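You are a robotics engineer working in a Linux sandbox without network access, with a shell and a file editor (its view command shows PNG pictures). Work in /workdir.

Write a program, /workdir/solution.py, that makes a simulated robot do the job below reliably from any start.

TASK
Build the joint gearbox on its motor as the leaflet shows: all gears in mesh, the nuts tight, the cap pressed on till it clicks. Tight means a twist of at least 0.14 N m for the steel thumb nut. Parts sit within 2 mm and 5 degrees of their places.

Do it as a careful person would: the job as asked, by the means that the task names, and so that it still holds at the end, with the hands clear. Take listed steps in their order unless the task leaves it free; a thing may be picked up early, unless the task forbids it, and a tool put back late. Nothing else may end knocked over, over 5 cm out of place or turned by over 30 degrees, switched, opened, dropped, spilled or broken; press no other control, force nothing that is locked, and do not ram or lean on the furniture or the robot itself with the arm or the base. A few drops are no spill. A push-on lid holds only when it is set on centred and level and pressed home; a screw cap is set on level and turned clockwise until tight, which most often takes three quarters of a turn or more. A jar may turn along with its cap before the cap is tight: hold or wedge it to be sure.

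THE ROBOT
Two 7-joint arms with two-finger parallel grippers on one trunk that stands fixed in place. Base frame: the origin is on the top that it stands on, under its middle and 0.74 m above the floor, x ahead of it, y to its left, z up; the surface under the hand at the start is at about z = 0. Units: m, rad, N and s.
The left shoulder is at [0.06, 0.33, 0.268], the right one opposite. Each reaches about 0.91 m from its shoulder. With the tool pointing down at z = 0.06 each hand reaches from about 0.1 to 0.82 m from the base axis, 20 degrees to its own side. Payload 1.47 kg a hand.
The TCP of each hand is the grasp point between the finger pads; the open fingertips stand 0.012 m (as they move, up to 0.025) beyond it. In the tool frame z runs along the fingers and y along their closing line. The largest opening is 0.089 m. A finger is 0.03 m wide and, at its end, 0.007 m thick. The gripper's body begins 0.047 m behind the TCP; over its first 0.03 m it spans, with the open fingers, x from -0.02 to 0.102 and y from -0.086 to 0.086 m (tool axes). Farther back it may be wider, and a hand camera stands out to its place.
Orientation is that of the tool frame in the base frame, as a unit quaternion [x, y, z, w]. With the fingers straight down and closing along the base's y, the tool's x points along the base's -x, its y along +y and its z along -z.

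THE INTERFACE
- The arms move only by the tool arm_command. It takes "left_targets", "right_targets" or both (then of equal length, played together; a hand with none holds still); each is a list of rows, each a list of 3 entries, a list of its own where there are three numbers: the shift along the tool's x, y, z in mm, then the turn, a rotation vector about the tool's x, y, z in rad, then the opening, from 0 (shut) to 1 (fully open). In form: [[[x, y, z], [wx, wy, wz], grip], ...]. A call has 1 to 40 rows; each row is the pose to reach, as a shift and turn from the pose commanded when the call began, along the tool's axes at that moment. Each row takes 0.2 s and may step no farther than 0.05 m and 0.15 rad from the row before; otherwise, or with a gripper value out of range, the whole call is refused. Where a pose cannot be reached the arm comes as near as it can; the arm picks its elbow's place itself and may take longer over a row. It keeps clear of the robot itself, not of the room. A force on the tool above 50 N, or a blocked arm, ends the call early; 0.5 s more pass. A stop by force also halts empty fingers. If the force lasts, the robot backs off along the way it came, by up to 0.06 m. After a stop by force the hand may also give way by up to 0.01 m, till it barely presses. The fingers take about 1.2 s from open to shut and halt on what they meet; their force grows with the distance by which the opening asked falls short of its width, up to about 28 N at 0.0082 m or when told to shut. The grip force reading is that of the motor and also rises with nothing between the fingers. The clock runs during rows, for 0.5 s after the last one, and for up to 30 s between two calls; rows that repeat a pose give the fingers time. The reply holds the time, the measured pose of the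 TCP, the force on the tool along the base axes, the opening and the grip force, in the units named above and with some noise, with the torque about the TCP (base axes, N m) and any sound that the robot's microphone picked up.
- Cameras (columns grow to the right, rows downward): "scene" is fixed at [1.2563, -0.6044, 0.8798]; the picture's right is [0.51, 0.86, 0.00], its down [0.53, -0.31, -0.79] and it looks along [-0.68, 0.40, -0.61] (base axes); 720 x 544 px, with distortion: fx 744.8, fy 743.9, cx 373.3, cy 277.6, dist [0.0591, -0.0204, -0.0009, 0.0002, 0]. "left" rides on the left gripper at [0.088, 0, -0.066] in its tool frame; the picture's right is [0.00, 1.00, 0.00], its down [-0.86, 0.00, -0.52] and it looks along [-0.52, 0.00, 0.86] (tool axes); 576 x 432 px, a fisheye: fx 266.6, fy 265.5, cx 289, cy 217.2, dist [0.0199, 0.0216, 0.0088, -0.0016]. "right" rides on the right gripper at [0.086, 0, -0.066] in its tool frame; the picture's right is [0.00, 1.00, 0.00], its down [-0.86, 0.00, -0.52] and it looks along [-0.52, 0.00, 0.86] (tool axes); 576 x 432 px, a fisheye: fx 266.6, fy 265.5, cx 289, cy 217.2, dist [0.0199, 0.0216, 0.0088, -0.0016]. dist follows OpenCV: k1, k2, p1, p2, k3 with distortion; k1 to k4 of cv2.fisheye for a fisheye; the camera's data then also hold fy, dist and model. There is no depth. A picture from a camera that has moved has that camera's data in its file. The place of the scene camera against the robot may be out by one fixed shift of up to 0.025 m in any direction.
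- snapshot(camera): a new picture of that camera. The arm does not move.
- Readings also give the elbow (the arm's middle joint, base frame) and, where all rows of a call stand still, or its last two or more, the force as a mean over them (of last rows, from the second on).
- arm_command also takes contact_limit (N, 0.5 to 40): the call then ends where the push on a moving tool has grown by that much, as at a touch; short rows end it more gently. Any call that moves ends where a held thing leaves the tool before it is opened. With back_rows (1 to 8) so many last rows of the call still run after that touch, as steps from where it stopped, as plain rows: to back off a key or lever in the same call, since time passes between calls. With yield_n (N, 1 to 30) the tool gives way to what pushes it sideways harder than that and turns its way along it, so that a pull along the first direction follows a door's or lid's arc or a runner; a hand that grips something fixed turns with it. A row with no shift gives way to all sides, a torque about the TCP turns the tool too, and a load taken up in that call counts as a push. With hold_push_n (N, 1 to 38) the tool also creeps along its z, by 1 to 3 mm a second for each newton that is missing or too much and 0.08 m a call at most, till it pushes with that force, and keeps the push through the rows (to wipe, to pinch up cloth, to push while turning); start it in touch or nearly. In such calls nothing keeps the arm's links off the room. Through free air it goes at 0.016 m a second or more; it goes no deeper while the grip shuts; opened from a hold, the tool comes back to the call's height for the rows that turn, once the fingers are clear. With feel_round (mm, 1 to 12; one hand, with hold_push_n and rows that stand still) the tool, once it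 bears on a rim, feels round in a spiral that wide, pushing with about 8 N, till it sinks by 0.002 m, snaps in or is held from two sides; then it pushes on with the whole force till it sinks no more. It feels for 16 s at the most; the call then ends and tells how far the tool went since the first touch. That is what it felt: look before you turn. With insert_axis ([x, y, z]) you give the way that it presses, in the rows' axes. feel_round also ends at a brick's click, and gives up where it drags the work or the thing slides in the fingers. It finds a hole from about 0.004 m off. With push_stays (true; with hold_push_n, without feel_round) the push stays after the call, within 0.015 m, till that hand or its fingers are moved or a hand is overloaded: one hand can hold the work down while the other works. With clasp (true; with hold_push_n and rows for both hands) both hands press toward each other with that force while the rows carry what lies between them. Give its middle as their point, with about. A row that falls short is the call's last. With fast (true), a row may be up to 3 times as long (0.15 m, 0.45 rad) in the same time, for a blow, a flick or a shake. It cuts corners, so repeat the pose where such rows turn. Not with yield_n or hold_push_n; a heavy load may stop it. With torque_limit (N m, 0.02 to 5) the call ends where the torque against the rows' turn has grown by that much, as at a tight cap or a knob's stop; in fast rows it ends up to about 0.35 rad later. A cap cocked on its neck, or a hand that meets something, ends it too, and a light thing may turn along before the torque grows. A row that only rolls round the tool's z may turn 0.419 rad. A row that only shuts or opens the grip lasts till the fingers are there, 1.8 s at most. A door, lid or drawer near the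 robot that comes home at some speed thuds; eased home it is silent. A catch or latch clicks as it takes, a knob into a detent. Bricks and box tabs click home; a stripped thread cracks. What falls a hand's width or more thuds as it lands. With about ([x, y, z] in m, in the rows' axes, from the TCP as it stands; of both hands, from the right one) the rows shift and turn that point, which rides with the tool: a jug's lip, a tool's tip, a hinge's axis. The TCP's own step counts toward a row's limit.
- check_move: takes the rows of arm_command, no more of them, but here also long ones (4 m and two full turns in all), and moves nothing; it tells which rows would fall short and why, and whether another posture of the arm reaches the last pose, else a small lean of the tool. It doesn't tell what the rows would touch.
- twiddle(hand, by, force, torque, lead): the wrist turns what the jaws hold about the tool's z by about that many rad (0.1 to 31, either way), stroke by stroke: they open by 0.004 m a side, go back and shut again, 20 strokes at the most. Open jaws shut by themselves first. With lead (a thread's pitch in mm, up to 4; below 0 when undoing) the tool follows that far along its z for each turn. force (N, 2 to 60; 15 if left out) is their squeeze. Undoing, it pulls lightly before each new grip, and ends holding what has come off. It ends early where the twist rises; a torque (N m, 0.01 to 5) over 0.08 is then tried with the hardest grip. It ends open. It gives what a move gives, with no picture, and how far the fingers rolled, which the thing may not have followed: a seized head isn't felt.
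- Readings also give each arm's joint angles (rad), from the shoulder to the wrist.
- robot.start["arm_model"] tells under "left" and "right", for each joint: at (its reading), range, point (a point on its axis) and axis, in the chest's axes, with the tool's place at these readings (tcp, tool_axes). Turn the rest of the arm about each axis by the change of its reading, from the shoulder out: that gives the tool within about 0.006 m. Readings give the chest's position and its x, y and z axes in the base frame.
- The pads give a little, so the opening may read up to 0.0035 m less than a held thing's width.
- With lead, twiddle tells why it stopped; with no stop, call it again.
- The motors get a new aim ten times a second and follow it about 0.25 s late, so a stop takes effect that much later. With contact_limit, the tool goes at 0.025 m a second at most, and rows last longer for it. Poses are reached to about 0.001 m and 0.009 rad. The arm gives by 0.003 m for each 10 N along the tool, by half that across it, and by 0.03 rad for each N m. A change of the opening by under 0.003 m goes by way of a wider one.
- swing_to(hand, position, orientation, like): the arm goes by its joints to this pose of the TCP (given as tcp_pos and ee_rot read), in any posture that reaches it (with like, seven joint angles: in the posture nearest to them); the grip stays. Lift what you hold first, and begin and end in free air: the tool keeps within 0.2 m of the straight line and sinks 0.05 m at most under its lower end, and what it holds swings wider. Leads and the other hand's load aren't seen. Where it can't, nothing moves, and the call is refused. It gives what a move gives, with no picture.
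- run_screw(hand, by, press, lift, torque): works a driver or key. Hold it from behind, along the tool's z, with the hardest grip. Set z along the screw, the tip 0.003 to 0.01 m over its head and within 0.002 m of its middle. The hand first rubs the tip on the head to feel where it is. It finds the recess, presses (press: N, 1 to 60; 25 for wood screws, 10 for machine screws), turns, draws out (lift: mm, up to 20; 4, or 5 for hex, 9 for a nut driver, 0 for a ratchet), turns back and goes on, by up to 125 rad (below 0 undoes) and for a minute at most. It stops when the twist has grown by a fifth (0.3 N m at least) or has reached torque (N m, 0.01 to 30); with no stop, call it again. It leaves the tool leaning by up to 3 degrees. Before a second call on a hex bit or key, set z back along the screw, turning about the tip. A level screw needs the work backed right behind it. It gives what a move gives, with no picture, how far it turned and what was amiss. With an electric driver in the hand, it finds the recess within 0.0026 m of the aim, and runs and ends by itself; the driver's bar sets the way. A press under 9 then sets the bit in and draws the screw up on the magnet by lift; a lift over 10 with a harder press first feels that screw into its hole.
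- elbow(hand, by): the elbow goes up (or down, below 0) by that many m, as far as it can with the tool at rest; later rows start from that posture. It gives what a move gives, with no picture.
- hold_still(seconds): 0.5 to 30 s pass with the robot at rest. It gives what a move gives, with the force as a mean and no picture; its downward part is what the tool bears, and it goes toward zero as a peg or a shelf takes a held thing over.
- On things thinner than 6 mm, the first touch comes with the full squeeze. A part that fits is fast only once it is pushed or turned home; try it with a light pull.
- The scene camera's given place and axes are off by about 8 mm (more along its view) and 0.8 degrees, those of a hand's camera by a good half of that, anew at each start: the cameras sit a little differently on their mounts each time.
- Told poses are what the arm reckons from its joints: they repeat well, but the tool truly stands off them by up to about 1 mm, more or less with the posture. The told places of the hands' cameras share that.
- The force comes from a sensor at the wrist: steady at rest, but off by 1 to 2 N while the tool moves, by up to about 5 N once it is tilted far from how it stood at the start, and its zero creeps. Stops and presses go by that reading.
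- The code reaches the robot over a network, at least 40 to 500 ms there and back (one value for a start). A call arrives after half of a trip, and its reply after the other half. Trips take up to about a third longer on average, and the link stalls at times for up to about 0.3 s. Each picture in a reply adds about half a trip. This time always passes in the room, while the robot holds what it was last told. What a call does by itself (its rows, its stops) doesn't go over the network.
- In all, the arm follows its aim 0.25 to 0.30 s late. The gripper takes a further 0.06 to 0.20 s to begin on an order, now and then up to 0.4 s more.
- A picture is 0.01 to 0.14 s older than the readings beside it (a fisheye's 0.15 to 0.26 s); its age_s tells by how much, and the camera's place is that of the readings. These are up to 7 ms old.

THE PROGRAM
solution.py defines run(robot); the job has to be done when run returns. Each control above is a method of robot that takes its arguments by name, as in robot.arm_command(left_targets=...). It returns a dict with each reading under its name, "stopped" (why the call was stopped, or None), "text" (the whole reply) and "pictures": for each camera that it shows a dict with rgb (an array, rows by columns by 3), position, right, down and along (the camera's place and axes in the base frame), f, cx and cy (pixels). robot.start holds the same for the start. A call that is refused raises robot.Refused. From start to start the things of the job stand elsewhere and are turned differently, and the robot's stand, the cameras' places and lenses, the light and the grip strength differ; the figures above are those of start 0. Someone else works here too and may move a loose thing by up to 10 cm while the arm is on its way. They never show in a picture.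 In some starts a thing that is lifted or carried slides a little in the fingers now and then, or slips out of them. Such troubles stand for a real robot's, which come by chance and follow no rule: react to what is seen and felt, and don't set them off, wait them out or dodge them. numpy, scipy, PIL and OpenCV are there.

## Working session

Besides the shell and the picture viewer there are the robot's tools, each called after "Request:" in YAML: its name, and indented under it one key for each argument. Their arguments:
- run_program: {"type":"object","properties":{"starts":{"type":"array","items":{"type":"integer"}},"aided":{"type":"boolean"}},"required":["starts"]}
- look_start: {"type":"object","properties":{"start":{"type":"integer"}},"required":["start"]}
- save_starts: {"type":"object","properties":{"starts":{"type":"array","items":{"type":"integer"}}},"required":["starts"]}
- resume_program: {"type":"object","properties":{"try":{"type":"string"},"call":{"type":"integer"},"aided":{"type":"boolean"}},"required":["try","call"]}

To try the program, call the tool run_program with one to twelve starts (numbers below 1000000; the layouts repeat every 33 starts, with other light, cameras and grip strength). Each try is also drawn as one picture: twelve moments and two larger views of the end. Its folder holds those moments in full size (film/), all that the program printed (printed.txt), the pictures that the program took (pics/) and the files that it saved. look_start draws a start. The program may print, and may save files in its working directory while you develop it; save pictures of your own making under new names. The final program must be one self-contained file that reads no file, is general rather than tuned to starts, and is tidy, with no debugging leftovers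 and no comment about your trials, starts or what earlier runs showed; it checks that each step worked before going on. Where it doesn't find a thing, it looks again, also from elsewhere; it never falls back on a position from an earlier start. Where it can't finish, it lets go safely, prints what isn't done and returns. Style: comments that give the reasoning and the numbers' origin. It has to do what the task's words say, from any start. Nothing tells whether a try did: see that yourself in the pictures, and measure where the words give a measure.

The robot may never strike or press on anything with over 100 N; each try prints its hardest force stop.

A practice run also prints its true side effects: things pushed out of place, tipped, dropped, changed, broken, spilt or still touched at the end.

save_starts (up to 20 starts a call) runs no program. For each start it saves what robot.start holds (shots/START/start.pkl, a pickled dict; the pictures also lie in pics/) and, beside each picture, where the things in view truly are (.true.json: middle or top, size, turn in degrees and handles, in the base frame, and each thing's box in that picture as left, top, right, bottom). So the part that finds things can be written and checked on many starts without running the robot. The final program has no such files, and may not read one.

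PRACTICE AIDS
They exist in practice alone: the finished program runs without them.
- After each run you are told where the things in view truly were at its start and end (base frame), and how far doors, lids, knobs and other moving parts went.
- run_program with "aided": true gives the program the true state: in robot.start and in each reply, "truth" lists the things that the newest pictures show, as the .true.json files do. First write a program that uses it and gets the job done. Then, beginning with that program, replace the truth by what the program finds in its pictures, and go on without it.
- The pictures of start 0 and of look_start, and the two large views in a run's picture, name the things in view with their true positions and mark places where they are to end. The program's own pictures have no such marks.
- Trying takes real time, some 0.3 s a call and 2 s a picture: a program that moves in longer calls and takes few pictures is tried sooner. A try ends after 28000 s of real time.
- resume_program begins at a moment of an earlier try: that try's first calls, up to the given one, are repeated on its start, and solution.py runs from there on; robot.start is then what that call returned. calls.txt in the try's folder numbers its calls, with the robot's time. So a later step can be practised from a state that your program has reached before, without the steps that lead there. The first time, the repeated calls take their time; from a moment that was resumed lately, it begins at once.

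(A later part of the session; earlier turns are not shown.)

```bash
cd /workdir; cat src/10_head.py src/20_camera.py src/30_arm.py
```

```text
"""Builds the joint gearbox on its motor in the leaflet's order: ring gear, three planets, sun,
carrier plate, three thumb nuts, shaft cap.

The hand cameras are calibrated on the motor itself. Each part is then found, measured from close
by, picked up, measured again in the fingers and lowered into place by feel. Free moves are planned
in joint space against a sphere model of the arms, since the robot does not keep clear of the room.
Units are m, rad and N; places are in the base frame, whose z = 0 is the table top.
"""
import itertools
from collections import namedtuple
from dataclasses import dataclass

import cv2
import numpy as np
from scipy import ndimage
from scipy.optimize import least_squares
from scipy.sparse.csgraph import dijkstra
from scipy.spatial.transform import Rotation

MM = 0.001
UP = np.array([0.0, 0.0, 1.0])
SIDES = ("left", "right")

# ---- The motor and the leaflet, measured in calibrated close-up pictures and by touch ----
STUD_CIRCLE = 33.75 * MM                # gears of module 2.5: 2.5 * (12 + 15) / 2
RIM_OUTER, RIM_INNER = 66.2 * MM, 61.65 * MM
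RIM_TOP, TRAY_FLOOR = 56.1 * MM, 52.0 * MM
PIN_RADIUS, SHOULDER = 5.0 * MM, 76.0 * MM          # the plain part of a stud, for the planet
THREAD_RADIUS, STUD_TOP = 3.0 * MM, 92.8 * MM
SHAFT_RADIUS, SHAFT_TOP = 4.0 * MM, 94.0 * MM
PLATE_HALF, PLATE_TOP = 70.0 * MM, 10.0 * MM        # the motor's square foot
LEAFLET_WIDTH, LEAFLET_RUN, LEAFLET_HEIGHT = 0.42, 0.175, 0.265     # a sheet that leans back
BENCH_HALF = 0.45                                   # the motor stands in the middle of its bench
THIRD = 2 * np.pi / 3

# ---- The gripper, from its description and from touching the table at several openings ----
FULL_OPENING = 0.0888
FINGER_HALF_WIDTH, FINGER_THICKNESS = 15 * MM, 7 * MM
TIP_OPENINGS = np.array([0, 8.1, 21.9, 35.9, 52.9, 88.8]) * MM
TIP_LENGTHS = np.array([24.6, 25.2, 25.4, 24.9, 22.8, 12.5]) * MM   # fingertips beyond the TCP


@dataclass(frozen=True)
class Kind:
    """A kind of part, measured like the motor. Heights count from the part's foot."""
    name: str
    radius: float
    height: float
    repeats: int        # how often its shape repeats in one turn; 0 if it is round
    width: float        # between the pads that hold it
    tips: float         # how high the fingertips hold it
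    home: float         # the height of its foot in the finished gearbox

    @property
    def period(self):
        return 2 * np.pi / max(self.repeats, 1)


# Gears are held by the hub, just over the teeth; the ring by its wall, clear of the tray's rim;
# the carrier by one arm; a nut by its head; the cap above where the nuts will stand beside it.
RING = Kind("ring gear", 61 * MM, 17 * MM, 42, 11.6 * MM, 6.5 * MM, TRAY_FLOOR)
PLANET = Kind("planet gear", 20.8 * MM, 23 * MM, 15, 18.6 * MM, 14 * MM, TRAY_FLOOR)
SUN = Kind("sun gear", 17 * MM, 23 * MM, 12, 18.1 * MM, 14 * MM, TRAY_FLOOR)
CARRIER = Kind("carrier plate", 46 * MM, 6 * MM, 3, 20 * MM, 0.3 * MM, SHOULDER)
NUT = Kind("thumb nut", 10.5 * MM, 13 * MM, 0, 21 * MM, 5.5 * MM, SHOULDER + CARRIER.height)
CAP = Kind("shaft cap", 9 * MM, 22 * MM, 0, 17.8 * MM, 14 * MM, SHOULDER + CARRIER.height)
KINDS = (RING, PLANET, SUN, CARRIER, NUT, CAP)
COUNTS = {RING: 1, PLANET: 3, SUN: 1, CARRIER: 1, NUT: 3, CAP: 1}      # in the leaflet's order
TEETH = 12 * MM             # the height of a planet's or the sun's teeth; the hub is above them
RING_BORE = 50.5 * MM       # the radius at the tips of the ring's teeth
BLOCK_HEIGHT = 14 * MM      # the carrier is laid out on a wooden block


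@dataclass(eq=False)
class Part:
    kind: Kind
    place: np.ndarray       # the middle of its foot
    angle: float = 0.0      # toward a tooth, a gap of the ring or an arm of the carrier
    trust: float = 0.0      # how clearly and from how near it was seen


@dataclass
class Motor:
    middle: np.ndarray      # on the table
    square: float = 0.0     # the turn of its square foot
    stud: float = 0.0       # toward its first stud

    def seat(self, stud, z):
        """The place at height z on that stud, or on the shaft if `stud` is None."""
        return self.middle + UP * z + (0 if stud is None else STUD_CIRCLE * heading(self.stud + stud * THIRD))


class Trouble(Exception):
    """A step did not work out; the text says what was seen or felt."""


# ======================================= Geometry helpers =======================================

def unit(v):
    return v / np.maximum(np.linalg.norm(v, axis=-1, keepdims=True), 1e-12)


def heading(angle):
    """The level unit vector(s) at this angle from the x axis."""
    angle = np.asarray(angle, float)
    return np.stack([np.cos(angle), np.sin(angle), np.zeros_like(angle)], -1)


def bearing(v):
    return np.arctan2(v[..., 1], v[..., 0])


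def wrap(angle, period=2 * np.pi):
    return (angle + period / 2) % period - period / 2


def turn(rotvec):
    return Rotation.from_rotvec(rotvec).as_matrix()


def rotvec(matrix):
    return Rotation.from_matrix(matrix).as_rotvec()


def at_height(p, z):
    return np.array([p[0], p[1], z])


def apart(a, b):
    """The level distance between places."""
    return np.linalg.norm(np.asarray(a)[..., :2] - np.asarray(b)[..., :2], axis=-1)


def pointing_down(yaw, lean=0.0):
    """Tool axes with the camera looking toward `yaw`; a lean swings the fingertips that way too."""
    return turn(np.multiply.outer(yaw, UP)) @ np.diag([-1.0, 1.0, -1.0]) @ turn([0.0, -lean, 0.0])


def yaw_of(axes):
    """The inverse of `pointing_down`, read from the closing line, which stays level."""
    return bearing(axes[..., 1]) - np.pi / 2


def tip_length(opening):
    return float(np.interp(opening, TIP_OPENINGS, TIP_LENGTHS))


# ============================================= Pictures =============================================

class View:
    """A picture with its camera: turns places into pixels and pixels into rays."""

    def __init__(self, picture):
        self.rgb = picture["rgb"]
        self.place = np.array(picture["position"], float)
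        self.axes = turn(rotvec(np.c_[picture["right"], picture["down"], picture["along"]]))
        self.focal = np.array([picture["f"], picture.get("fy", picture["f"])])
        self.centre = np.array([picture["cx"], picture["cy"]])
        self.fisheye = picture.get("model") == "fisheye"
        k = np.array(picture.get("dist", np.zeros(5)), float)
        self.lens = np.r_[(k if self.fisheye else k[[0, 1, 4]])[::-1], 1.0]     # p1, p2: under 1 px
        self.told_axes, self.tcp = self.axes, None
        self.grid = np.dstack(np.meshgrid(*map(np.arange, self.rgb.shape[1::-1]))).astype(np.float32)
        off_axis = np.linalg.norm((self.grid - self.centre) / self.focal, axis=-1)
        self.known = off_axis < 1.08        # a fisheye's corners are black beyond that
        self.maps = None

    def mount(self, mount):
        """Puts a hand camera where `mount` has it: its offset from the TCP, then its small turn."""
        self.place = self.tcp + self.told_axes @ mount[:3]
        self.axes = self.told_axes @ turn(mount[3:])

    def pixels(self, points):
        local = (points - self.place) @ self.axes
        across = np.hypot(local[..., 0], local[..., 1]) + 1e-12
        slope = np.minimum(np.arctan2(across, local[..., 2]), 1.4 if self.fisheye else 0.85)
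        slope = slope if self.fisheye else np.tan(slope)
        scale = slope * np.polyval(self.lens, slope ** 2) / across
        return local[..., :2] * scale[..., None] * self.focal + self.centre

    def rays(self, pixels):
        flat = (pixels - self.centre) / self.focal
        slope = bent = np.linalg.norm(flat, axis=-1, keepdims=True) + 1e-12
        for _ in range(8):
            slope = bent / np.polyval(self.lens, slope ** 2)
        slope = slope if self.fisheye else np.arctan(slope)
        return np.concatenate([flat / bent * np.sin(slope), np.cos(slope)], -1) @ self.axes.T

    def on_level(self, pixels, z):
        """Where the pixels' rays come down to height z; far away for those that never do."""
        rays = self.rays(pixels)
        return self.place + rays * ((self.place[2] - z) / np.maximum(-rays[..., 2:], 1e-3))

    def sample(self, image, points):
        """The float image's values at the places; NaN outside the picture."""
        pixels = self.pixels(points)
        count = pixels.size // 2
        table = np.resize(pixels.astype(np.float32), (count // 1024 + 1, 1024, 2))  # remap limits a side
        values = cv2.remap(image, table, None, cv2.INTER_LINEAR, borderValue=(np.nan,) * 4)
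        return values.reshape(-1, *image.shape[2:])[:count].reshape(pixels.shape[:-1] + image.shape[2:])

    def cover(self, corners):
        """The pixels that a convex solid covers. Its edges are walked, as a fisheye bends them."""
        shares = np.linspace(0, 1, 7)[:, None, None, None]
        pixels = self.pixels(corners + shares * (corners[:, None] - corners)).reshape(-1, 2)
        mask = np.zeros(self.known.shape, np.uint8)
        return cv2.fillConvexPoly(mask, cv2.convexHull(pixels.round().astype(np.int32)), 1) > 0

    def hide_spheres(self, centres, radii):
        """Marks what lies behind these spheres as unknown. Every fourth pixel is fine enough."""
        offsets = centres - self.place
        distances = np.linalg.norm(offsets, axis=1)
        limits = np.sqrt(np.maximum(distances ** 2 - radii ** 2, 0))
        hidden = (self.rays(self.grid[2::4, 2::4]) @ offsets.T > limits).any(-1).astype(np.uint8)
        self.known &= cv2.resize(hidden, self.known.shape[::-1], interpolation=cv2.INTER_NEAREST) == 0

    def read_colours(self):
        """Makes maps from 0 to 1 of each kind's colour, NaN where the view is blocked.

        All colours are log ratios taken against the table's in the same picture, so that light and
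        colour cast drop out. Against it (green over red, blue over green, brightness) the parts
        measure: ring (+.32, +.50), carrier (-1.3, -.20), sun (-.43, -.86), planet (-.24, -.10),
        anything grey (-.20, 0), cap (-.08, 0, -1.0)."""
        logs = np.log(cv2.GaussianBlur(self.rgb.astype(np.float32), (0, 0), 0.7) + 8)
        colour = np.dstack([logs[..., 1] - logs[..., 0], logs[..., 2] - logs[..., 1], logs.mean(-1)])
        lit = colour[self.known & (colour[..., 2] > np.log(45))][::7]
        lit = lit[np.abs(lit[:, 1] - np.median(lit[:, 1])) < 0.15]
        table = np.percentile(lit[:, 0], 90)            # the table is the greenest large surface
        for _ in range(6):
            table = np.median(lit[np.abs(lit[:, 0] - table) < 0.06, 0])
        table = np.median(lit[np.abs(lit[:, 0] - table) < 0.06], 0)
        # Sheen and shadows vary over the table, so each pixel is compared with the table around it.
        plain = self.known & (np.abs(colour - table) < (0.1, 0.12, 0.9)).all(-1)
        blur = [cv2.GaussianBlur(image[::4, ::4].astype(np.float32), (0, 0), 9)
                for image in (colour * plain[..., None], plain)]
        around = (blur[0] + 0.01 * table) / (blur[1][..., None] + 0.01)
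        green, blue, bright = np.moveaxis(colour - cv2.resize(around, self.known.shape[::-1]), -1, 0)

        def ramp(value, start, end):
            return np.clip((value - start) / (end - start), 0, 1)

        red, gold, not_green = ramp(green, -0.55, -0.95), ramp(blue, -0.2, -0.6), ramp(green, -0.03, -0.17)
        maps = {RING: ramp(blue, 0.1, 0.4), CARRIER: red, SUN: gold * (1 - red),
                PLANET: ramp(green + blue, -0.05, -0.35) * (1 - np.maximum(red, gold)),
                NUT: not_green * (1 - np.maximum(red, gold)) * ramp(bright, -1.1, -0.7),
                CAP: ramp(bright, -0.3, -0.9) * ramp(np.abs(blue), 0.3, 0.15) * ramp(green, -0.6, -0.4),
                "bright": bright, "dark": -bright}
        maps["thing"] = np.maximum(not_green, maps[RING])
        self.maps = {key: np.where(self.known, image, np.nan).astype(np.float32) for key, image in maps.items()}
        return self


# ================================== The arms and the room round them ==================================

# The left arm as capsules (link, end, end, radius), seen from its shoulder with all joints at zero;
# the right arm is its mirror image. Sizes were matched to the arms' outlines in scene pictures.
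ARM_CAPSULES = [
    (0, (0, 0, -.268), (0, 0, -.268), .068), (0, (0, 0, -.22), (0, 0, -.10), .050),
    (1, (0, 0, -.06), (0, .01, 0), .050),
    (2, (0, -.075, 0), (0, -.07, .08), .048), (2, (0, -.04, .12), (0, 0, .15), .047),
    (3, (0, 0, .20), (.0525, -.025, .293), .045), (3, (.0525, .02, .293), (.0525, .02, .293), .045),
    (4, (.0525, .075, .293), (-.025, .07, .37), .046), (4, (-.025, .035, .40), (-.025, 0, .43), .045),
    (5, (-.025, 0, .48), (-.025, .055, .58), .042), (5, (-.025, .055, .635), (-.025, .055, .635), .040),
    (6, (-.025, -.005, .635), (-.101, 0, .635), .043), (6, (-.101, 0, .68), (-.101, 0, .72), .040)]
# What an arm fills however it folds away, seen from its shoulder: its column and its turning shoulder.
ARM_ROOT = [((0, 0, -.268), (0, 0, -.26), .068), ((0, 0, -.22), (0, 0, 0), .050), ((0, 0, 0), (0, 0, .08), .123)]
# The hand in tool axes: flange, body, motor box, camera stalk, camera, knuckles.
HAND_CAPSULES = [
    ((0, 0, -.15), (0, 0, -.12), .040), ((0, -.02, -.085), (0, .02, -.085), .036),
    ((-.042, 0, -.105), (-.042, 0, -.085), .024), ((.05, 0, -.105), (.07, 0, -.087), .012),
    ((.088, 0, -.07), (.088, 0, -.07), .022), ((0, -.045, -.06), (0, .045, -.06), .020)]
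# The pole between the arms, in the base frame: foot, bracket, tube, head.
POLE_CAPSULES = [
    ((0, 0, 0), (0, 0, .035), .048), ((-.06, 0, .10), (.035, 0, .10), .028),
    ((0, 0, .10), (-.19, 0, .80), .022), ((-.17, -.05, .85), (-.17, .05, .85), .070)]


def spheres_along(a, b, radius):
    """Rows of (x, y, z, radius) that fill a capsule."""
    count = 1 + int(np.ceil(np.linalg.norm(np.subtract(b, a)) / radius))
    return np.c_[np.linspace(a, b, count), np.full(count, radius)]


def finger_spheres(opening):
    """Both fingers in tool axes: small spheres round the blades, larger ones for their links."""
    half, tip, r = opening / 2, tip_length(opening), FINGER_THICKNESS / 2
    edge = FINGER_HALF_WIDTH - r
    rows = [(x, half + r, tip - back, r) for x in (-edge, 0, edge) for back in (r, 0.012)]
    rows += [(x, half + 0.007, tip - back, 0.008) for x in (-0.008, 0.008) for back in (0.026, 0.041)]
    rows += [(0, half + 0.016, tip - 0.052, 0.016), (0, half / 2 + 0.042, tip - 0.072, 0.019)]
    rows = np.array(rows)
    return np.r_[rows, rows * [1, -1, 1, 1]]


def finger_boxes(opening):
    """Corners (tool axes) of boxes round what a hand's camera sees of it: blades, their thick
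    roots, the links and the body. Matched to its pictures."""
    half, tip = opening / 2, tip_length(opening)
    boxes = [((-.016, .016), (half - .0008, half + .0075), (tip - .05, tip + .001)),
             ((-.016, .016), (half, half + .013), (tip - .05, tip - .012)),
             ((-.016, .017), (half - .002, half + .023), (tip - .09, tip - .031)),
             ((-.016, .017), (half, .075), (-.07, tip - .046)), ((-.02, .03), (0, .075), (-.08, -.036))]
    corners = [np.array(list(itertools.product(*box))) for box in boxes]
    return corners + [box * [1, -1, 1] for box in corners]


class Arm:
    """Kinematics and shape of one arm. The methods take many postures at once, one to a row."""

    def __init__(self, side, start):
        model, chest = start["arm_model"][side], np.array(start["chest position"])
        points, axes = np.array(model["point"]) + chest, unit(np.array(model["axis"]))
        tcp, tool = np.array(model["tcp"]) + chest, np.array(model["tool_axes"]).T
        for j in reversed(range(7)):        # undo each joint's reading: this gives the zero posture
            back = turn(-model["at"][j] * axes[j])
            points[j + 1:] = (points[j + 1:] - points[j]) @ back.T + points[j]
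            axes[j + 1:] = axes[j + 1:] @ back.T
            tcp, tool = back @ (tcp - points[j]) + points[j], back @ tool
        self.points, self.axes, self.zero_tcp, self.zero_tool = points, axes, tcp, turn(rotvec(tool))
        self.shoulder, self.limits = points[0], np.array(model["range"])
        mirror = [1, 1 if side == "left" else -1, 1, 1]
        self.body = [(link, spheres_along(a, b, r) * mirror + np.r_[self.shoulder, 0])
                     for link, a, b, r in ARM_CAPSULES]
        self.hand = np.vstack([spheres_along(*capsule) for capsule in HAND_CAPSULES])

    def links(self, q):
        """How each of the eight links is turned and shifted from the zero posture."""
        turns, shifts = [np.tile(np.eye(3), (len(q), 1, 1))], [np.zeros((len(q), 3))]
        for j, (point, axis) in enumerate(zip(self.points, self.axes)):
            joint = turn(q[:, j:j + 1] * axis)
            shifts.append(shifts[-1] + np.einsum("nij,nj->ni", turns[-1], point - joint @ point))
            turns.append(turns[-1] @ joint)
        return turns, shifts

    def tool(self, q):
        turns, shifts = self.links(np.atleast_2d(q))
        return turns[7] @ self.zero_tcp + shifts[7], turns[7] @ self.zero_tool

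    def spheres(self, q, opening, load=None):
        """Centres, radii and link numbers of the arm's spheres; 8 marks fingers and `load`."""
        turns, shifts = self.links(np.atleast_2d(q))
        ends = finger_spheres(opening) if load is None else np.r_[finger_spheres(opening), load]
        groups = self.body + [(link, np.c_[s[:, :3] @ self.zero_tool.T + self.zero_tcp, s[:, 3]])
                              for link, s in ((7, self.hand), (8, ends))]
        centres = [s[:, :3] @ turns[min(link, 7)].transpose(0, 2, 1) + shifts[min(link, 7)][:, None]
                   for link, s in groups]
        return (np.concatenate(centres, 1), np.concatenate([s[:, 3] for _, s in groups]),
                np.concatenate([np.full(len(s), link) for link, s in groups]))

    def guess(self, places, swivel):
        """Elbow-up postures that face the places, to start `solve` from."""
        q = np.tile([0.0, 0.4, 0.0, 1.9, 0.0, 0.9, 0.0], (len(places), 1))
        q[:, 0] = bearing(places - self.shoulder) * self.axes[0, 2] - 0.8 * swivel
        q[:, 2] = swivel
        return q

    def solve(self, places, axes, seed):
        """Postures for the tool poses, and which are valid. Joint 3 stays as in the seed: that
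        fixes the elbow, the arm's one spare freedom."""
        q, free = np.array(seed, float), [0, 1, 3, 4, 5, 6]
        for _ in range(30):
            turns, shifts = self.links(q)
            tcp, tool = turns[7] @ self.zero_tcp + shifts[7], turns[7] @ self.zero_tool
            roll = np.einsum("nji,njk->nik", tool, axes)       # joint 7 alone takes up the roll
            q[:, 6] += self.axes[6, 2] * np.arctan2(roll[:, 1, 0] - roll[:, 0, 1], roll[:, 0, 0] + roll[:, 1, 1])
            miss = np.c_[places - tcp, 0.3 * np.cross(tool[:, :, 2], axes[:, :, 2])]
            if np.abs(miss).max() < 2e-5:
                break
            spin = np.stack([turns[j] @ self.axes[j] for j in free], -1)
            lever = np.stack([tcp - turns[j] @ self.points[j] - shifts[j] for j in free], -1)
            jacobian = np.concatenate([np.cross(spin, lever, axis=1), 0.3 * spin], 1)
            across = jacobian.transpose(0, 2, 1)
            step = np.linalg.solve(across @ jacobian + 2e-4 * np.eye(6), across @ miss[..., None])[..., 0]
            q[:, free] += step / np.maximum(1, np.abs(step).max(1, keepdims=True) / 0.5)
        q[:, 0::2] = wrap(q[:, 0::2])
        inside = ((q > self.limits[:, 0] + 0.12) & (q < self.limits[:, 1] - 0.12)).all(1)
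        bent = q[:, 3] > 0.60       # the elbow is straight at 0.40; near there it can't follow a line
        return q, (np.abs(miss).max(1) < 5e-4) & inside & bent


class Room:
    """What the arms must stay clear of."""

    def __init__(self):
        self.motor = None       # a Motor
        self.leaflet = None     # (middle of its lower edge, level direction in which it leans)
        self.wall = None        # (level direction toward it, its distance from the origin)
        self.doubt = 0.0        # how far these three may be off
        self.parts = []         # what lies loose on the table

    def distance(self, points):
        """From each point to the nearest of wall, leaflet, motor and pole."""
        z = points[..., 2]
        foot, back = self.leaflet
        along, behind = (points - foot) @ np.cross(UP, back), (points - foot) @ back
        face = (z * LEAFLET_RUN - behind * LEAFLET_HEIGHT) / np.hypot(LEAFLET_RUN, LEAFLET_HEIGHT)
        profile = np.max([face, z - LEAFLET_HEIGHT, -behind, behind - LEAFLET_RUN - 0.02], 0)
        square = np.abs((points - self.motor.middle) @ turn(UP * self.motor.square))[..., :2].max(-1)
        radial = apart(points, self.motor.middle)
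        gaps = [self.wall[1] - points @ self.wall[0],
                outside(profile, np.abs(along) - LEAFLET_WIDTH / 2),
                outside(square - PLATE_HALF, z - PLATE_TOP),
                outside(radial - RIM_OUTER, z - TRAY_FLOOR - RING.height),
                outside(radial - CARRIER.radius, z - NUT.home - NUT.height)]
        pole = [capsule_distance(points, *capsule) for capsule in POLE_CAPSULES]
        return np.minimum(np.min(gaps, 0) - self.doubt, np.min(pole, 0))

    def solids(self):
        """Corners of convex hulls round the motor's foot, its body and the leaflet, a little large."""
        foot, back = self.leaflet
        plate = (PLATE_HALF + 0.003) * np.sqrt(2) * heading(self.motor.square + np.pi / 4 + np.arange(4) * np.pi / 2)
        drum = (RIM_OUTER + 0.003) * heading(np.arange(12) * np.pi / 6)
        profile = [(-0.008, 0), (LEAFLET_RUN, LEAFLET_HEIGHT + 0.012), (LEAFLET_RUN + 0.05, 0)]
        sheet = [foot + run * back + z * UP + side * (LEAFLET_WIDTH / 2 + 0.008) * np.cross(UP, back)
                 for run, z in profile for side in (-1, 1)]
        return [self.motor.middle + np.r_[plate, plate + UP * PLATE_TOP],
                self.motor.middle + np.r_[drum, drum + UP * SHOULDER, drum * 0.7 + UP * 0.1], np.array(sheet)]

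    def part_distance(self, points, but=None):
        """From each point to the nearest loose part, each taken as a drum."""
        gaps = [outside(apart(points, part.place) - part.kind.radius,
                        points[..., 2] - part.place[2] - part.kind.height)
                for part in self.parts if part is not but]
        return np.min(gaps + [np.ones(points.shape[:-1])], 0)


def outside(a, b):
    """Distance to a solid bounded in two crossed directions, from the distances beyond each bound."""
    return np.hypot(np.maximum(a, 0), np.maximum(b, 0)) + np.minimum(np.maximum(a, b), 0)


def capsule_distance(points, a, b, radius):
    offset, span = points - a, np.subtract(b, a)
    share = np.clip(offset @ span / (span @ span), 0, 1)
    return np.linalg.norm(offset - share[..., None] * span, axis=-1) - radius


def sphere_distance(points, centres, radii):
    """From each point to the nearest of these spheres."""
    squares = ((points ** 2).sum(-1)[..., None] + (centres ** 2).sum(-1)[..., None, :]
               - 2 * points @ np.swapaxes(centres, -1, -2))
    return (np.sqrt(np.maximum(squares, 0)) - radii).min(-1)
```

```bash
cd /workdir; cat src/40_hand.py
```

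```text
# ============================================== Moving ==============================================

# Clearances for the arm's links, the hand and the fingers: on the way, and when working on a part.
TRAVEL_MARGINS, WORK_MARGINS = (0.02, 0.02, 0.02), (0.015, 0.006, 0.002)
JOINT_WEIGHTS = np.array([1.0, 1.0, 0.8, 0.8, 0.4, 0.4, 0.15])      # roughly what each joint sweeps
SWIVELS = (0.0, 0.6, -0.6, 1.2, -1.2)                               # values to try for joint 3


Reach = namedtuple("Reach", "hand cost index place axes posture")     # the posture is above the place


class Hand:
    """One arm with its gripper and camera."""

    def __init__(self, robot, side, room):
        self.robot, self.side, self.room, self.arm = robot, side, room, Arm(side, robot.start)
        self.other = None
        self.read(robot.start)
        self.aim, self.jaws = (self.place, self.axes), self.width   # what was last commanded
        self.held = None        # a Part, its place in tool axes and its angle from the tool's yaw
        self.motor = None       # the motor as this arm's own reckoning has it
        self.sounds = ""
        view = View(robot.start["pictures"][side])
        self.mount = self.told_mount = np.r_[(view.place - self.place) @ view.axes, np.zeros(3)]

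    # ---- Readings ----

    def read(self, reply):
        self.place = np.array(reply[self.side + "_tcp_pos"])
        self.axes = Rotation.from_quat(reply[self.side + "_ee_rot"]).as_matrix()
        self.q = np.array(reply[self.side + "_joint angles"])
        self.width = reply[self.side + "_grip_width"]

    def call(self, control, **arguments):
        try:
            reply = control(**arguments)
        except self.robot.Refused as refusal:
            raise Trouble(f"the robot refused a move: {refusal}") from refusal
        self.read(reply)
        self.sounds += str(reply.get("heard", ""))
        if self.held is not None and self.jaws == 0 and self.width < self.held.kind.width / 2:
            name, self.held, self.aim = self.held.kind.name, None, (self.place, self.axes)
            raise Trouble(f"the {name} slipped out of the fingers")
        return reply

    def shape(self, q=None):
        """The spheres of the arm and of what it holds."""
        load = None
        if self.held is not None:
            kind, middle = self.held.kind, self.held.place - UP * self.held.kind.height / 2
            size = max(kind.height / 2, 0.012)
            load = np.c_[middle + max(kind.radius - size, 0) * heading(np.arange(8) * np.pi / 4), [size] * 8]
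        return self.arm.spheres(self.q if q is None else q, max(self.width, self.jaws), load)

    def view(self, picture, own=True):
        """A picture of this hand's camera (or of the scene's), with the robot masked out of it."""
        view = View(picture)
        centres, radii, links = (np.concatenate([a[0] if a.ndim > 1 else a for a in pair])
                                 for pair in zip(self.shape(), self.other.shape()))
        keep = np.ones(len(radii), bool)
        if own:
            view.tcp = self.place
            view.mount(self.mount)
            keep[:len(self.shape()[1])] = self.shape()[2] < 6
            for corners in finger_boxes(self.width):
                view.known &= ~view.cover(self.place + corners @ self.axes.T)
        pole = np.vstack([spheres_along(*capsule) for capsule in POLE_CAPSULES])
        view.hide_spheres(np.r_[centres[keep], pole[:, :3]], np.r_[radii[keep], pole[:, 3]] + 0.008)
        return view.read_colours()

    def look(self):
        """A fisheye's picture is up to 0.26 s old, so the arm rests before it."""
        self.call(self.robot.hold_still, seconds=0.5)
        return self.view(self.robot.snapshot(camera=self.side)["pictures"][self.side])

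    # ---- Straight moves ----

    def rows(self, place, axes, step, rest):
        """Rows along a line from the commanded pose; 0.14 rad is just under a row's limit."""
        shift, spin = (place - self.aim[0]) @ self.aim[1], rotvec(self.aim[1].T @ axes)
        count = np.ceil(max(1, np.linalg.norm(shift) / step, np.linalg.norm(spin) / 0.14))
        count = int(min(count, 40 - rest))
        shares = np.minimum(np.arange(1, count + rest + 1) / count, 1)
        grip = float(np.clip(self.jaws / FULL_OPENING, 0, 1))
        return {self.side + "_targets": [[(shift * s / MM).tolist(), (spin * s).tolist(), grip] for s in shares]}

    def move(self, place=None, axes=None, step=0.025, rest=0, **options):
        """One call along a line. Returns why it stopped early, or ""."""
        place = self.aim[0] if place is None else place
        axes = self.aim[1] if axes is None else axes
        reply = self.call(self.robot.arm_command, **self.rows(place, axes, step, rest), **options)
        stopped = reply["stopped"] or ""
        # Stops, pushes and short rows move the commanded pose; the measured one then stands for it.
        self.aim = (place, axes) if not stopped and self.is_at(place, axes) else (self.place, self.axes)
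        return stopped

    def is_at(self, place, axes):
        """Within what the arm is said to reach: about 1 mm and 0.009 rad."""
        return np.linalg.norm(self.place - place) < 1.6 * MM and np.linalg.norm(rotvec(self.axes.T @ axes)) < 0.014

    def go(self, place, axes=None, **options):
        """Moves along a line and makes sure that the hand arrives."""
        axes = self.aim[1] if axes is None else axes
        for _ in range(3):
            stopped = self.move(place, axes, **options)
            if self.is_at(place, axes):
                return
            if stopped:
                break
        raise Trouble(f"the {self.side} hand stopped {np.linalg.norm(self.place - place) / MM:.0f} mm short")

    def lower(self, place, axes, gap, limit):
        """Comes straight down to a pose, by feel over the last `gap`. The joints stick a little, so
        what the hand misses by on the way down is taken off the aim. Returns how high it stopped."""
        self.go(place + UP * gap, axes)
        miss = (self.place - self.aim[0]) * [1, 1, 0]
        self.move(place - miss, self.aim[1] @ self.axes.T @ axes, step=0.002, contact_limit=limit)
        return self.place[2] - place[2]

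    def wiggle(self, angle):
        """Turns the held part that far each way about its own axis and back, under a light push."""
        turns = angle * np.sin(np.linspace(0, 2 * np.pi, 25)[1:])
        self.call(self.robot.arm_command, hold_push_n=3, about=self.held.place.tolist(),
                  **{self.side + "_targets": [[[0, 0, 0], [0, 0, float(t)], 0.0] for t in turns]})
        self.aim = (self.place, self.axes)

    def can_go(self, place, axes):
        return "fall short" not in self.robot.check_move(**self.rows(place, axes, 0.025, 0))["text"]

    def grip(self, opening):
        self.jaws = opening
        self.move(rest=1)

    # ---- Planned moves ----

    def slack(self, q, work=False, but=None):
        """For each posture and sphere, the clearance beyond its margin. On the way the table counts
        as high as the tallest part, for any that nobody has seen; at work only the known ones do,
        `but` for the part or the motor that the fingers are meant to touch."""
        centres, radii, links = self.shape(q)
        outer, inner = links >= 6, links <= 2
        gaps = self.room.distance(centres)
        if work:
            floor = np.where(links == 8, np.inf, centres[..., 2])
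            gaps = np.min([gaps, floor, self.room.part_distance(centres, but)], 0)
            if but is self.room.motor:
                gaps[:, links == 8] = np.inf
        else:
            gaps = np.minimum(gaps, centres[..., 2] - PLANET.height)
        for capsule in ARM_ROOT:
            gaps = np.minimum(gaps, capsule_distance(centres - self.other.arm.shoulder, *capsule))
        own = sphere_distance(centres[:, outer], centres[:, inner], radii[inner])
        gaps[:, outer] = np.minimum(gaps[:, outer], own)
        margins = np.array(WORK_MARGINS if work else TRAVEL_MARGINS)[np.clip(links - 6, 0, 2)]
        return (gaps - radii - margins)[:, links >= 2]

    def reach(self, places, axes, rise=0.0, but=None, extra=0.0):
        """The best of several tool poses, or None. The hand must be free to come straight down to
        it from `rise` above. Costs: the caller's `extra`, a swung elbow, a long way, a tight spot
        and a wrist near its stop."""
        for swivels in (SWIVELS[:1], SWIVELS[1:]):
            index = np.tile(np.arange(len(places)), len(swivels))
            seed = self.arm.guess(places[index], np.repeat(swivels, len(places)))
            upper, good = self.arm.solve(places[index] + UP * rise, axes[index], seed)
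            index, upper = index[good], upper[good]
            if not len(index):
                continue
            lower, good = self.arm.solve(places[index], axes[index], upper)
            slack = np.minimum(self.slack(lower, True, but).min(1), self.slack(upper, True).min(1))
            cost = (np.broadcast_to(extra, len(places))[index] + np.abs(upper[:, 2])
                    + 0.5 * np.linalg.norm((upper - self.q) * JOINT_WEIGHTS, axis=1)
                    + 40 * np.maximum(0.015 - slack, 0) + np.maximum(np.abs(upper[:, 6]) - 2.5, 0))
            cost[~good | (slack < 0) | (np.abs(lower - upper).max(1) > 1.0)] = np.inf
            if np.isfinite(cost.min()):
                best = cost.argmin()
                return Reach(self, cost[best], index[best], places[index[best]], axes[index[best]], upper[best])
        return None

    def folded(self):
        """Postures with the hand high and near its own shoulder, all round its front half."""
        grid = np.array(list(itertools.product(np.radians(np.arange(-120, 121, 15)), (0.28, 0.42), (0.34, 0.44))))
        places = self.arm.shoulder * [1, 1, 0] + heading(grid[:, 0]) * grid[:, 1:2] + UP * grid[:, 2:]
        q, good = self.arm.solve(places, pointing_down(grid[:, 0] + np.pi), self.arm.guess(places, 0.0))
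        return q[good]

    def detours(self, ends):
        """Postures to pass through: the ends raised or with the elbow swung, and the folded ones."""
        found = [self.folded()]
        for q, far in (ends, ends[::-1]):
            place, axes = self.arm.tool(q)
            grid = np.array(list(itertools.product((0.0, 0.03, 0.07, 0.13, 0.22), (0.0, 0.5, 1.0))))
            seed = np.tile(q, (len(grid), 1))
            seed[:, 0], seed[:, 2] = q[0] + 0.8 * grid[:, 1] * q[2], q[2] * (1 - grid[:, 1])
            raised, good = self.arm.solve(place + UP * grid[:, :1], np.repeat(axes, len(grid), 0), seed)
            found += [raised[good], np.c_[raised[good, :6], np.full(good.sum(), far[6])]]
        return np.unique(np.vstack(found).round(2), axis=0)

    def route(self, goal, mind_other):
        """A chain of postures from here to `goal`, with free straight joint moves between them."""
        theirs, their_radii, _ = self.other.shape()

        def slack(q):
            result = self.slack(q)
            if mind_other:
                centres, radii, links = self.shape(q)
                result = np.minimum(result, (sphere_distance(centres, theirs[0], their_radii) - radii - 0.02)[:, links >= 2])
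            return result

        # Where an end is already tight, each sphere must only come no nearer than it is there.
        ends = np.array([self.q, goal])
        least = np.minimum(slack(ends).min(0) - 0.002, 0)
        if (slack(between(*ends)) >= least).all():
            return ends
        nodes = self.detours(ends)
        nodes = np.vstack([ends, nodes[(slack(nodes) >= least).all(1)]])
        cost = 0.3 + np.linalg.norm((nodes[:, None] - nodes) * JOINT_WEIGHTS, axis=-1)
        free = set()
        for _ in range(300):
            lengths, before = dijkstra(cost, indices=1, return_predecessors=True)
            if np.isinf(lengths[0]):
                break
            chain = [0]
            while chain[-1] != 1:
                chain.append(before[chain[-1]])
            for a, b in zip(chain, chain[1:]):
                if (a, b) not in free and not (slack(between(nodes[a], nodes[b])) >= least).all():
                    cost[a, b] = cost[b, a] = np.inf
                    break
                free.add((a, b))
            else:
                return nodes[chain]
        raise Trouble(f"no free way was found for the {self.side} arm")

    def follow(self, chain):
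        """Swings along the chain in pieces short enough that the robot takes them as they are."""
        for a, b in zip(chain, chain[1:]):
            pieces = int(np.ceil(max(np.abs(b - a)[:4].max() / 0.9, 0.01)))
            for q in np.linspace(a, b, pieces + 1)[1:]:
                (place,), (axes,) = self.arm.tool(q)
                reply = self.call(self.robot.swing_to, hand=self.side, position=place.tolist(),
                                  orientation=Rotation.from_matrix(axes).as_quat().tolist(), like=q.tolist())
                self.aim = (place, axes) if self.is_at(place, axes) else (self.place, self.axes)
                if reply["stopped"] or np.linalg.norm(self.place - place) > 0.01:
                    raise Trouble(f"the {self.side} arm did not finish a swing: {reply['stopped']}")

    def travel(self, goal):
        """Goes to a posture, after the other arm has made way if it must."""
        chain = self.route(goal, mind_other=False)
        swept = np.vstack([between(a, b)[::3] for a, b in zip(chain, chain[1:])] + [goal])
        centres, radii, links = self.shape(swept)
        keep = (links >= 3) & (radii > 0.015)
        self.other.make_way(centres[:, keep].reshape(-1, 3), np.tile(radii[keep], len(swept)))
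        self.follow(self.route(goal, mind_other=True))

    def make_way(self, centres, radii):
        """Folds the arm away from these spheres. The robot steers an elbow off the other arm from
        about 0.1 m on, which would spoil the planned postures."""
        options = np.vstack([self.q, self.folded()])
        mine, my_radii, links = self.shape(options)
        gaps = np.array([sphere_distance(one, centres, radii) for one in mine]) - my_radii
        gaps = np.stack([gaps[:, links == link].min(1) for link in range(3, 9)], 1)
        if gaps[0].min() > 0.1:
            return
        cost = 100 * (np.maximum(0.2 - gaps, 0) ** 2).sum(1) + np.linalg.norm((options - self.q) * JOINT_WEIGHTS, axis=1) / 10
        cost[1:][self.slack(options[1:]).min(1) < 0] = np.inf
        for best in np.argsort(cost)[:8]:
            if cost[best] > cost[0] - 0.2:
                return
            try:
                chain = self.route(options[best], mind_other=True)
            except Trouble:
                continue
            return self.follow(chain)


def between(a, b):
    """Postures along a straight joint move, so close that no sphere jumps more than about 25 mm."""
    return np.linspace(a, b, 2 + int(np.linalg.norm((b - a) * JOINT_WEIGHTS) / 0.03))
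```

```bash
cd /workdir; cat src/50_vision.py
```

```text
# ========================================= Matching outlines =========================================
# An outline is an array of edge points in the thing's own axes. A row holds x, y, the outward normal,
# the direction in which its wall faces, and the wall's lower and upper height: a wall that faces
# the camera shows its lower edge against the background, any other its upper edge.
# A pose is (x, y, z, turn about z, tilt about x, tilt about y).

def circle(radius, low, high, count=48, hole=False, middle=(0, 0)):
    spokes = heading(np.arange(count) * 2 * np.pi / count)[:, :2]
    normals = -spokes if hole else spokes
    return np.c_[middle + radius * spokes, normals, normals, np.tile([low, high], (count, 1))]


def edge(a, b, low, high, count):
    """A straight edge with the thing on its left."""
    normal = unit(np.array([b[1] - a[1], a[0] - b[0]], float))
    return np.c_[np.linspace(a, b, count), np.tile([*normal, *normal, low, high], (count, 1))]


def around(piece, count):
    """The piece repeated evenly round the z axis."""
    turns = turn(np.outer(np.arange(count) * 2 * np.pi / count, UP))[:, :2, :2]
    return np.vstack([np.c_[(piece[:, :6].reshape(-1, 2) @ t.T).reshape(-1, 6), piece[:, 6:]] for t in turns])


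def tooth(base, base_width, tip, tip_width, low, high):
    """Both flanks and the tip of a tooth along the x axis, between two radii (all in mm)."""
    way = np.sign(tip - base)
    corners = np.array([(base, -way * base_width / 2), (tip, -way * tip_width / 2),
                        (tip, way * tip_width / 2), (base, way * base_width / 2)]) * MM
    piece = np.vstack([edge(*corners[:2], low * MM, high * MM, 3), edge(*corners[2:], low * MM, high * MM, 3)])
    piece[:, 4:6] = way, 0
    return piece


def outlines():
    """For each kind, pairs of (map, outline). Colour is coarse in the pictures, so teeth and holes
    are also matched by brightness: top faces catch more light than walls. A nut's wall is left
    out, as it mirrors what is round it."""
    ring_teeth = around(tooth(54.5, 5.2, 51.5, 2.6, 0, 16), 84).reshape(42, 2, -1, 8)[:, 1].reshape(-1, 8)
    carrier_arm = np.vstack([edge(*np.multiply(ends, MM), 0, CARRIER.height, count) for ends, count in (
        (((14, -10), (39, -10)), 8), (((44.5, -4), (44.5, 4)), 4), (((39, 10), (14, 10)), 8))]
        + [circle(3.65 * MM, 1 * MM, CARRIER.height, 8, True, (STUD_CIRCLE, 0))])

    def gear(kind, flanks, bore):
        return [(kind, around(tooth(*flanks, 0, 12), kind.repeats)), ("bright", around(tooth(*flanks, 12, 12), kind.repeats)),
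                ("bright", circle(bore * MM, kind.height, kind.height, 40, hole=True))]

    return {RING: [(RING, circle(60.8 * MM, 0, RING.height, 126)), (RING, ring_teeth)],
            PLANET: gear(PLANET, (17.0, 3.8, 19.6, 2.5), 5.2), SUN: gear(SUN, (13.3, 3.4, 16.0, 2.4), 4.2),
            CARRIER: [(CARRIER, around(carrier_arm, 3))],
            NUT: [(NUT, circle(10.2 * MM, NUT.height, NUT.height, 32)),
                  ("bright", circle(3.1 * MM, NUT.height, NUT.height, 32, hole=True))],
            CAP: [("dark", circle(8.7 * MM, 0, CAP.height - 0.5 * MM))]}


OUTLINES = outlines()
SHIFTS, SPIN = np.eye(6)[:3], np.eye(6)[3]      # directions in which to vary a pose


def placed(view, outline, poses):
    """The outline's points and normals in the base frame, for each pose."""
    axes = turn(np.c_[poses[:, 4:], np.zeros(len(poses))]) @ turn(np.outer(poses[:, 3], UP))
    points, normals, facing = (outline[:, i:i + 2] @ axes[:, :, :2].transpose(0, 2, 1) for i in (0, 2, 4))
    points = points + poses[:, None, :3]
    heights = np.where(((view.place - points) * facing).sum(-1) > 0, outline[:, 6], outline[:, 7])
    return points + heights[..., None] * axes[:, None, :, 2], normals


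def contrast(view, key, outline, poses, reach):
    """How much higher the map is just inside than just outside each point, from -1 to 1."""
    points, normals = placed(view, outline, poses)
    inside, outside_ = view.sample(view.maps[key], np.array([points - reach * normals, points + reach * normals]))
    return np.tanh(2 * (inside - outside_)) if key in ("bright", "dark") else inside - outside_


def search(score, pose, moves, counts):
    """The best pose on a grid of so many moves each way, then on ever finer small grids.
    `score` takes poses and the grid's relative fineness."""
    moves = np.array(moves)
    wide = np.array(list(itertools.product(*[range(-count, count + 1) for count in counts])))
    poses = pose + wide @ moves
    pose = poses[np.argmax(np.concatenate([score(some, 1.0) for some in np.array_split(poses, 1 + len(poses) // 2000)]))]
    near = np.array(list(itertools.product((0, -1, 1), repeat=len(moves)))) @ moves
    for fineness in 0.5 ** np.arange(1, 6):
        for _ in range(6):
            best = np.argmax(score(pose + fineness * near, fineness))
            pose = pose + fineness * near[best]
            if best == 0:
                break
    return pose


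def match(views, pieces, pose, moves, counts, coarse, fine):
    """Fits an outline to the views. Contrast is taken `coarse` apart at first and `fine` at last.
    Returns the pose, the mean contrast of the points in view, and their share of all points."""
    def contrasts(poses, reach):
        return np.hstack([contrast(view, key, outline, poses, reach) for view in views for key, outline in pieces])

    def score(poses, fineness):
        reach = max(fine, coarse * fineness)        # two reaches give a peak in place of a plateau
        return np.nansum(contrasts(poses, reach), 1) + np.nansum(contrasts(poses, reach / 2), 1)

    pose = search(score, np.array(pose, float), moves, counts)
    values = contrasts(pose[None], 1.5 * fine)
    seen = np.isfinite(values)
    return pose, np.nansum(values) / max(seen.sum(), 1), seen.mean()


# ========================================== Finding things ==========================================

PLATE_OUTLINE = around(edge((PLATE_HALF, -0.055), (PLATE_HALF, 0.055), 0, PLATE_TOP, 14), 4)
CELL = 2.5 * MM         # of the grid on which parts are spotted; about a pixel from half a metre
CORES = {RING: (0.051, 0.061), CARRIER: (0, 0.03), SUN: (0, 0.014), CAP: (0, 0.008), PLANET: (0, 0.019), NUT: (0, 0.009)}
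MOTOR_PIECES = [("thing", PLATE_OUTLINE), ("thing", circle(RIM_OUTER, RIM_TOP, RIM_TOP))]


def leaflet_outline():
    """The leaflet's lower edge and sides; it leans along x from the middle of its lower edge."""
    half = LEAFLET_WIDTH / 2
    sides = [edge((LEAFLET_RUN, half), (0.01, half), 0, 0, 24), edge((0.01, -half), (LEAFLET_RUN, -half), 0, 0, 24)]
    for side in sides:
        side[:, 6:] = side[:, :1] * LEAFLET_HEIGHT / LEAFLET_RUN
    return np.vstack([edge((0, half), (0, -half), 0, 0, 40)] + sides)


def find_motor(views):
    """The place where all views show something of the motor's size with bare table round it."""
    spokes = heading(np.arange(12) * np.pi / 6)
    body = np.vstack([r * spokes + UP * z for r, z in ((0.02, RIM_TOP), (0.05, RIM_TOP), (0.055, PLATE_TOP))])
    places = np.array(list(itertools.product(np.arange(0.1, 0.85, 0.01), np.arange(-0.6, 0.6, 0.01), [0.0])))
    score = 0
    for view in views:
        inside = view.sample(view.maps[NUT], places[:, None] + body)
        beside = view.sample(view.maps["thing"], places[:, None] + 0.125 * np.vstack([spokes, spokes @ turn(UP * 0.26)]))
        score = score + 2 * np.nan_to_num(inside - 0.8).mean(1) + np.nan_to_num(0.5 - beside).mean(1)
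    return places[np.argmax(score)]


def fit_motor(views, middle):
    """The motor's rough pose. Each camera is off in its own way, so each view is fitted by itself."""
    fits = [match([view], MOTOR_PIECES, [*middle, 0, 0, 0], [*SHIFTS[:2] * 0.008, SPIN * np.pi / 16],
                  (5, 5, 4), 0.016, 0.004) for view in views]
    poses = np.array([pose for pose, _, _ in fits])
    weights = np.array([max(quality * share, 0) for _, quality, share in fits])
    square = np.angle(weights ** 4 @ np.exp(4j * poses[:, 3])) / 4
    return Motor(np.average(poses[:, :3], 0, weights ** 4 + 1e-9), square), weights.max()


def fit_leaflet(views, motor):
    """The leaflet stands within half a metre of the motor and roughly faces it."""
    pieces = [("thing", leaflet_outline())]
    fits = []
    for angle in motor.square + np.arange(4) * np.pi / 2:
        moves = [np.r_[heading(angle + a), 0, 0, 0] * 0.02 for a in (0, np.pi / 2)] + [SPIN * 0.1]
        pose, quality, share = match(views, pieces, [*motor.middle + 0.19 * heading(angle), angle, 0, 0],
                                     moves, (5, 9, 4), 0.035, 0.006)
        fits.append((quality * share, angle, pose))
    quality, angle, pose = max(fits, key=lambda fit: fit[0])
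    return (pose[:3], heading(pose[3])), heading(angle), quality


def edge_marks(view, outline, pose):
    """The outline's points that stand against bare table, and the pixels of the edges within 4 px of
    them. The colour maps would widen the thing. Green less the thing's own share of red is zero all
    over it, lit or shaded, and grows in proportion to the table's share of a pixel."""
    (points,), (normals,) = placed(view, outline, pose[None])
    across = normals * np.linalg.norm(points - view.place, axis=1, keepdims=True) / view.focal[0]
    steps = np.linspace(-4, 4, 33)
    lines = points[:, None] + steps[:, None] * across[:, None]
    thing = view.sample(view.maps["thing"], lines)
    good = (thing[:, 0] > 0.6) & (thing[:, -1] < 0.4)
    red, green = view.sample(view.rgb[..., :2].astype(np.float32) + 1, lines[good]).T
    table = green - red * green[:10].sum(0) / red[:10].sum(0)
    weights = np.maximum(ndimage.gaussian_filter1d(table, 3, axis=0, order=1), 1e-3) ** 4
    offsets = steps @ weights / weights.sum(0)
    return outline[good], view.pixels(points[good] + offsets[:, None] * across[good])


def calibrate(views, told, motor):
    """The camera mount and the motor's pose with which one hand's views of the motor agree best,
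    and the median miss in pixels."""
    outline = np.vstack([piece for _, piece in MOTOR_PIECES])
    outline[:, 6] = outline[:, 7]       # from above, upper edges show best

    def misses(x):
        pose, result = np.r_[x[6:8], 0, x[8], 0, 0], []
        for view, (rows, pixels) in zip(views, marks):
            view.mount(x[:6])
            (points,), (normals,) = placed(view, rows, pose[None])
            miss = ((view.on_level(pixels, points[:, 2:]) - points) * normals).sum(1)
            result.append(miss / np.linalg.norm(points - view.place, axis=1) * view.focal[0])
        # What no view shows is settled by how far a mount is said to be off along and about each axis.
        return np.concatenate(result + [(x[:6] - told) / np.repeat([0.0025, 0.0045], 3)])

    x = np.r_[told, motor.middle[:2], motor.square]
    poses = [match([view], MOTOR_PIECES, [*motor.middle, motor.square, 0, 0],
                   [*SHIFTS[:2] * 0.004, SPIN * 0.04], (4, 4, 2), 0.008, 0.002)[0] for view in views]
    for _ in range(3):
        marks = [edge_marks(view, outline, pose) for view, pose in zip(views, poses)]
        x = least_squares(misses, x, loss="soft_l1", f_scale=0.3, x_scale=0.003).x
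        poses = [np.r_[x[6:8], 0, x[8], 0, 0]] * len(views)
    return x[:6], Motor(poses[0][:3], x[8]), np.median(np.abs(misses(x)))


def find_stud(views, motor):
    """One stud lies square to the foot. On the smooth tray the studs show as strong edges."""
    def edges(angle):
        studs = motor.middle + STUD_CIRCLE * heading(angle + THIRD * np.arange(3))
        skins = THREAD_RADIUS * heading(np.arange(8) * np.pi / 4) + UP * np.linspace(0.065, 0.09, 6)[:, None, None]
        return sum(np.nansum(view.sample(image, studs[:, None, None] + skins)) for view, image in zip(views, images))

    images = [ndimage.gaussian_gradient_magnitude(np.log(view.rgb.mean(-1, dtype=np.float32) + 8), 1) for view in views]
    return max(motor.square + np.arange(4) * np.pi / 2, key=edges)


def band(inner, outer):
    """A kernel that averages between two radii on the spotting grid."""
    cells = np.arange(-int(outer / CELL), int(outer / CELL) + 1) * CELL
    radii = np.hypot(*np.meshgrid(cells, cells))
    kernel = ((radii >= inner) & (radii <= outer)).astype(np.float32)
    return kernel / kernel.sum()


def spot(view, room):
    """Brings the room's list of loose parts up to date with a view.

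    Each colour map is laid flat on the table, where a part is a patch of its own size with bare
    table round it. What the view does not show counts a little against a part."""
    cells = np.arange(0.015 - BENCH_HALF, BENCH_HALF - 0.015, CELL)
    table = room.motor.middle + np.dstack(np.meshgrid(cells, cells, 0.0)) @ turn(UP * room.motor.square).T
    blocked = np.any([view.cover(corners) for corners in room.solids()], 0)
    steep = apart(table, view.place) < 1.6 * view.place[2]      # flatter rays smear a part too far
    anything = np.maximum(view.maps["thing"], view.maps[CAP] ** 3)
    for kind, core in CORES.items():
        foot = BLOCK_HEIGHT * (kind is CARRIER)
        layers = np.where(blocked[..., None], np.float32("nan"), np.dstack([view.maps[kind], anything]))
        flat = view.sample(layers, table + UP * (foot + kind.height / 2))
        unseen = ~steep | np.isnan(flat[..., 0])
        flat[unseen] = 0.3
        filled = cv2.filter2D(flat, -1, band(*core)) * (1.4 if kind is CARRIER else 1)     # gaps between arms
        beside = cv2.filter2D(flat[..., 1], -1, band(kind.radius + 0.009, kind.radius + 0.018))
        score = cv2.GaussianBlur(filled[..., 0] - 1.5 * beside, (0, 0), 1)
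        if kind in (NUT, CAP):      # or it might be a bit of something larger
            score[cv2.filter2D(unseen.astype(np.float32), -1, band(0, kind.radius + 0.006)) > 0.02] = 0
        room.parts = [part for part in room.parts if part.kind is not kind
                      or filled[..., 1].flat[apart(table, part.place).argmin()] > 0.2]
        while score.max() > 0.45:
            place = table.reshape(-1, 3)[score.argmax()] + UP * foot
            part = Part(kind, place, trust=score.max() + 10 * kind.radius - np.linalg.norm(place - view.place) / 2)
            if kind is CARRIER:     # how it is turned decides from where it can be grasped
                part = measure(view, part, 0.009)[0]
            rivals = [other for other in room.parts if overlap(part, other)]
            if all(part.trust > other.trust - 0.05 * (other.kind is kind) for other in rivals):
                room.parts = [other for other in room.parts if other not in rivals] + [part]
            score[apart(table, place) < 1.8 * kind.radius + 0.005] = 0


def overlap(a, b):
    """Whether two sightings can't both be true. Something may lie inside the ring, though."""
    inside = (a.kind is RING) != (b.kind is RING) and apart(a.place, b.place) < 0.04
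    return not inside and apart(a.place, b.place) < 0.85 * (a.kind.radius + b.kind.radius)


def measure(view, part, slack):
    """Fits a part that lies on the table to the view, within `slack` of where it is thought to be.
    Returns the part and how well it fits, from 0 to 1."""
    kind, pose = part.kind, np.r_[part.place, part.angle, 0, 0]
    step = 0.003 if kind in (RING, CARRIER) else 0.001
    moves, counts = [*SHIFTS[:2] * step], [int(np.ceil(slack / step))] * 2
    if kind in (RING, PLANET, SUN):     # first as a plain drum, since teeth have many near misses
        drum = circle(kind.radius, 0, RING.height) if kind is RING else circle(kind.radius - 0.002, 0, TEETH)
        pose = match([view], [(kind, drum)], pose, moves, counts, 0.006, 0.004)[0]
        step, moves, counts = 0.0007, [*SHIFTS[:2] * 0.0007], [3, 3]
    if kind.repeats:
        moves, counts = moves + [SPIN * kind.period / 12], counts + [6]
    pose, quality, share = match([view], OUTLINES[kind], pose, moves, counts, 2 * step, 0.0008)
    return Part(kind, pose[:3], pose[3], part.trust), quality * min(1, 2 * share)


def inspect(view, kind, seat):
    """Fits a part that is on its stud or in the tray, at its seat or up to 42 mm above it, as high
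    as it could hang. Its bore is filled now, and left out. Returns it and how well it fits."""
    pieces = OUTLINES[kind][:-1] if kind in (PLANET, SUN, NUT) else OUTLINES[kind]
    moves, counts = [SHIFTS[2] * 0.001], [22]
    if kind.repeats:
        moves, counts = moves + [SPIN * kind.period / (60 if kind is CARRIER else 12)], counts + [30 if kind is CARRIER else 6]
    pose = match([view], pieces, np.r_[seat + UP * 0.02, 0, 0, 0], moves, counts, 0.002, 0.0008)[0]
    height = pose[2]
    moves = [*SHIFTS[:2] * 0.0005] + moves[1:]
    pose, quality, _ = match([view], pieces, pose, moves, [1] * len(moves), 0.001, 0.0008)
    return Part(kind, at_height(pose, height), pose[3]), quality
```

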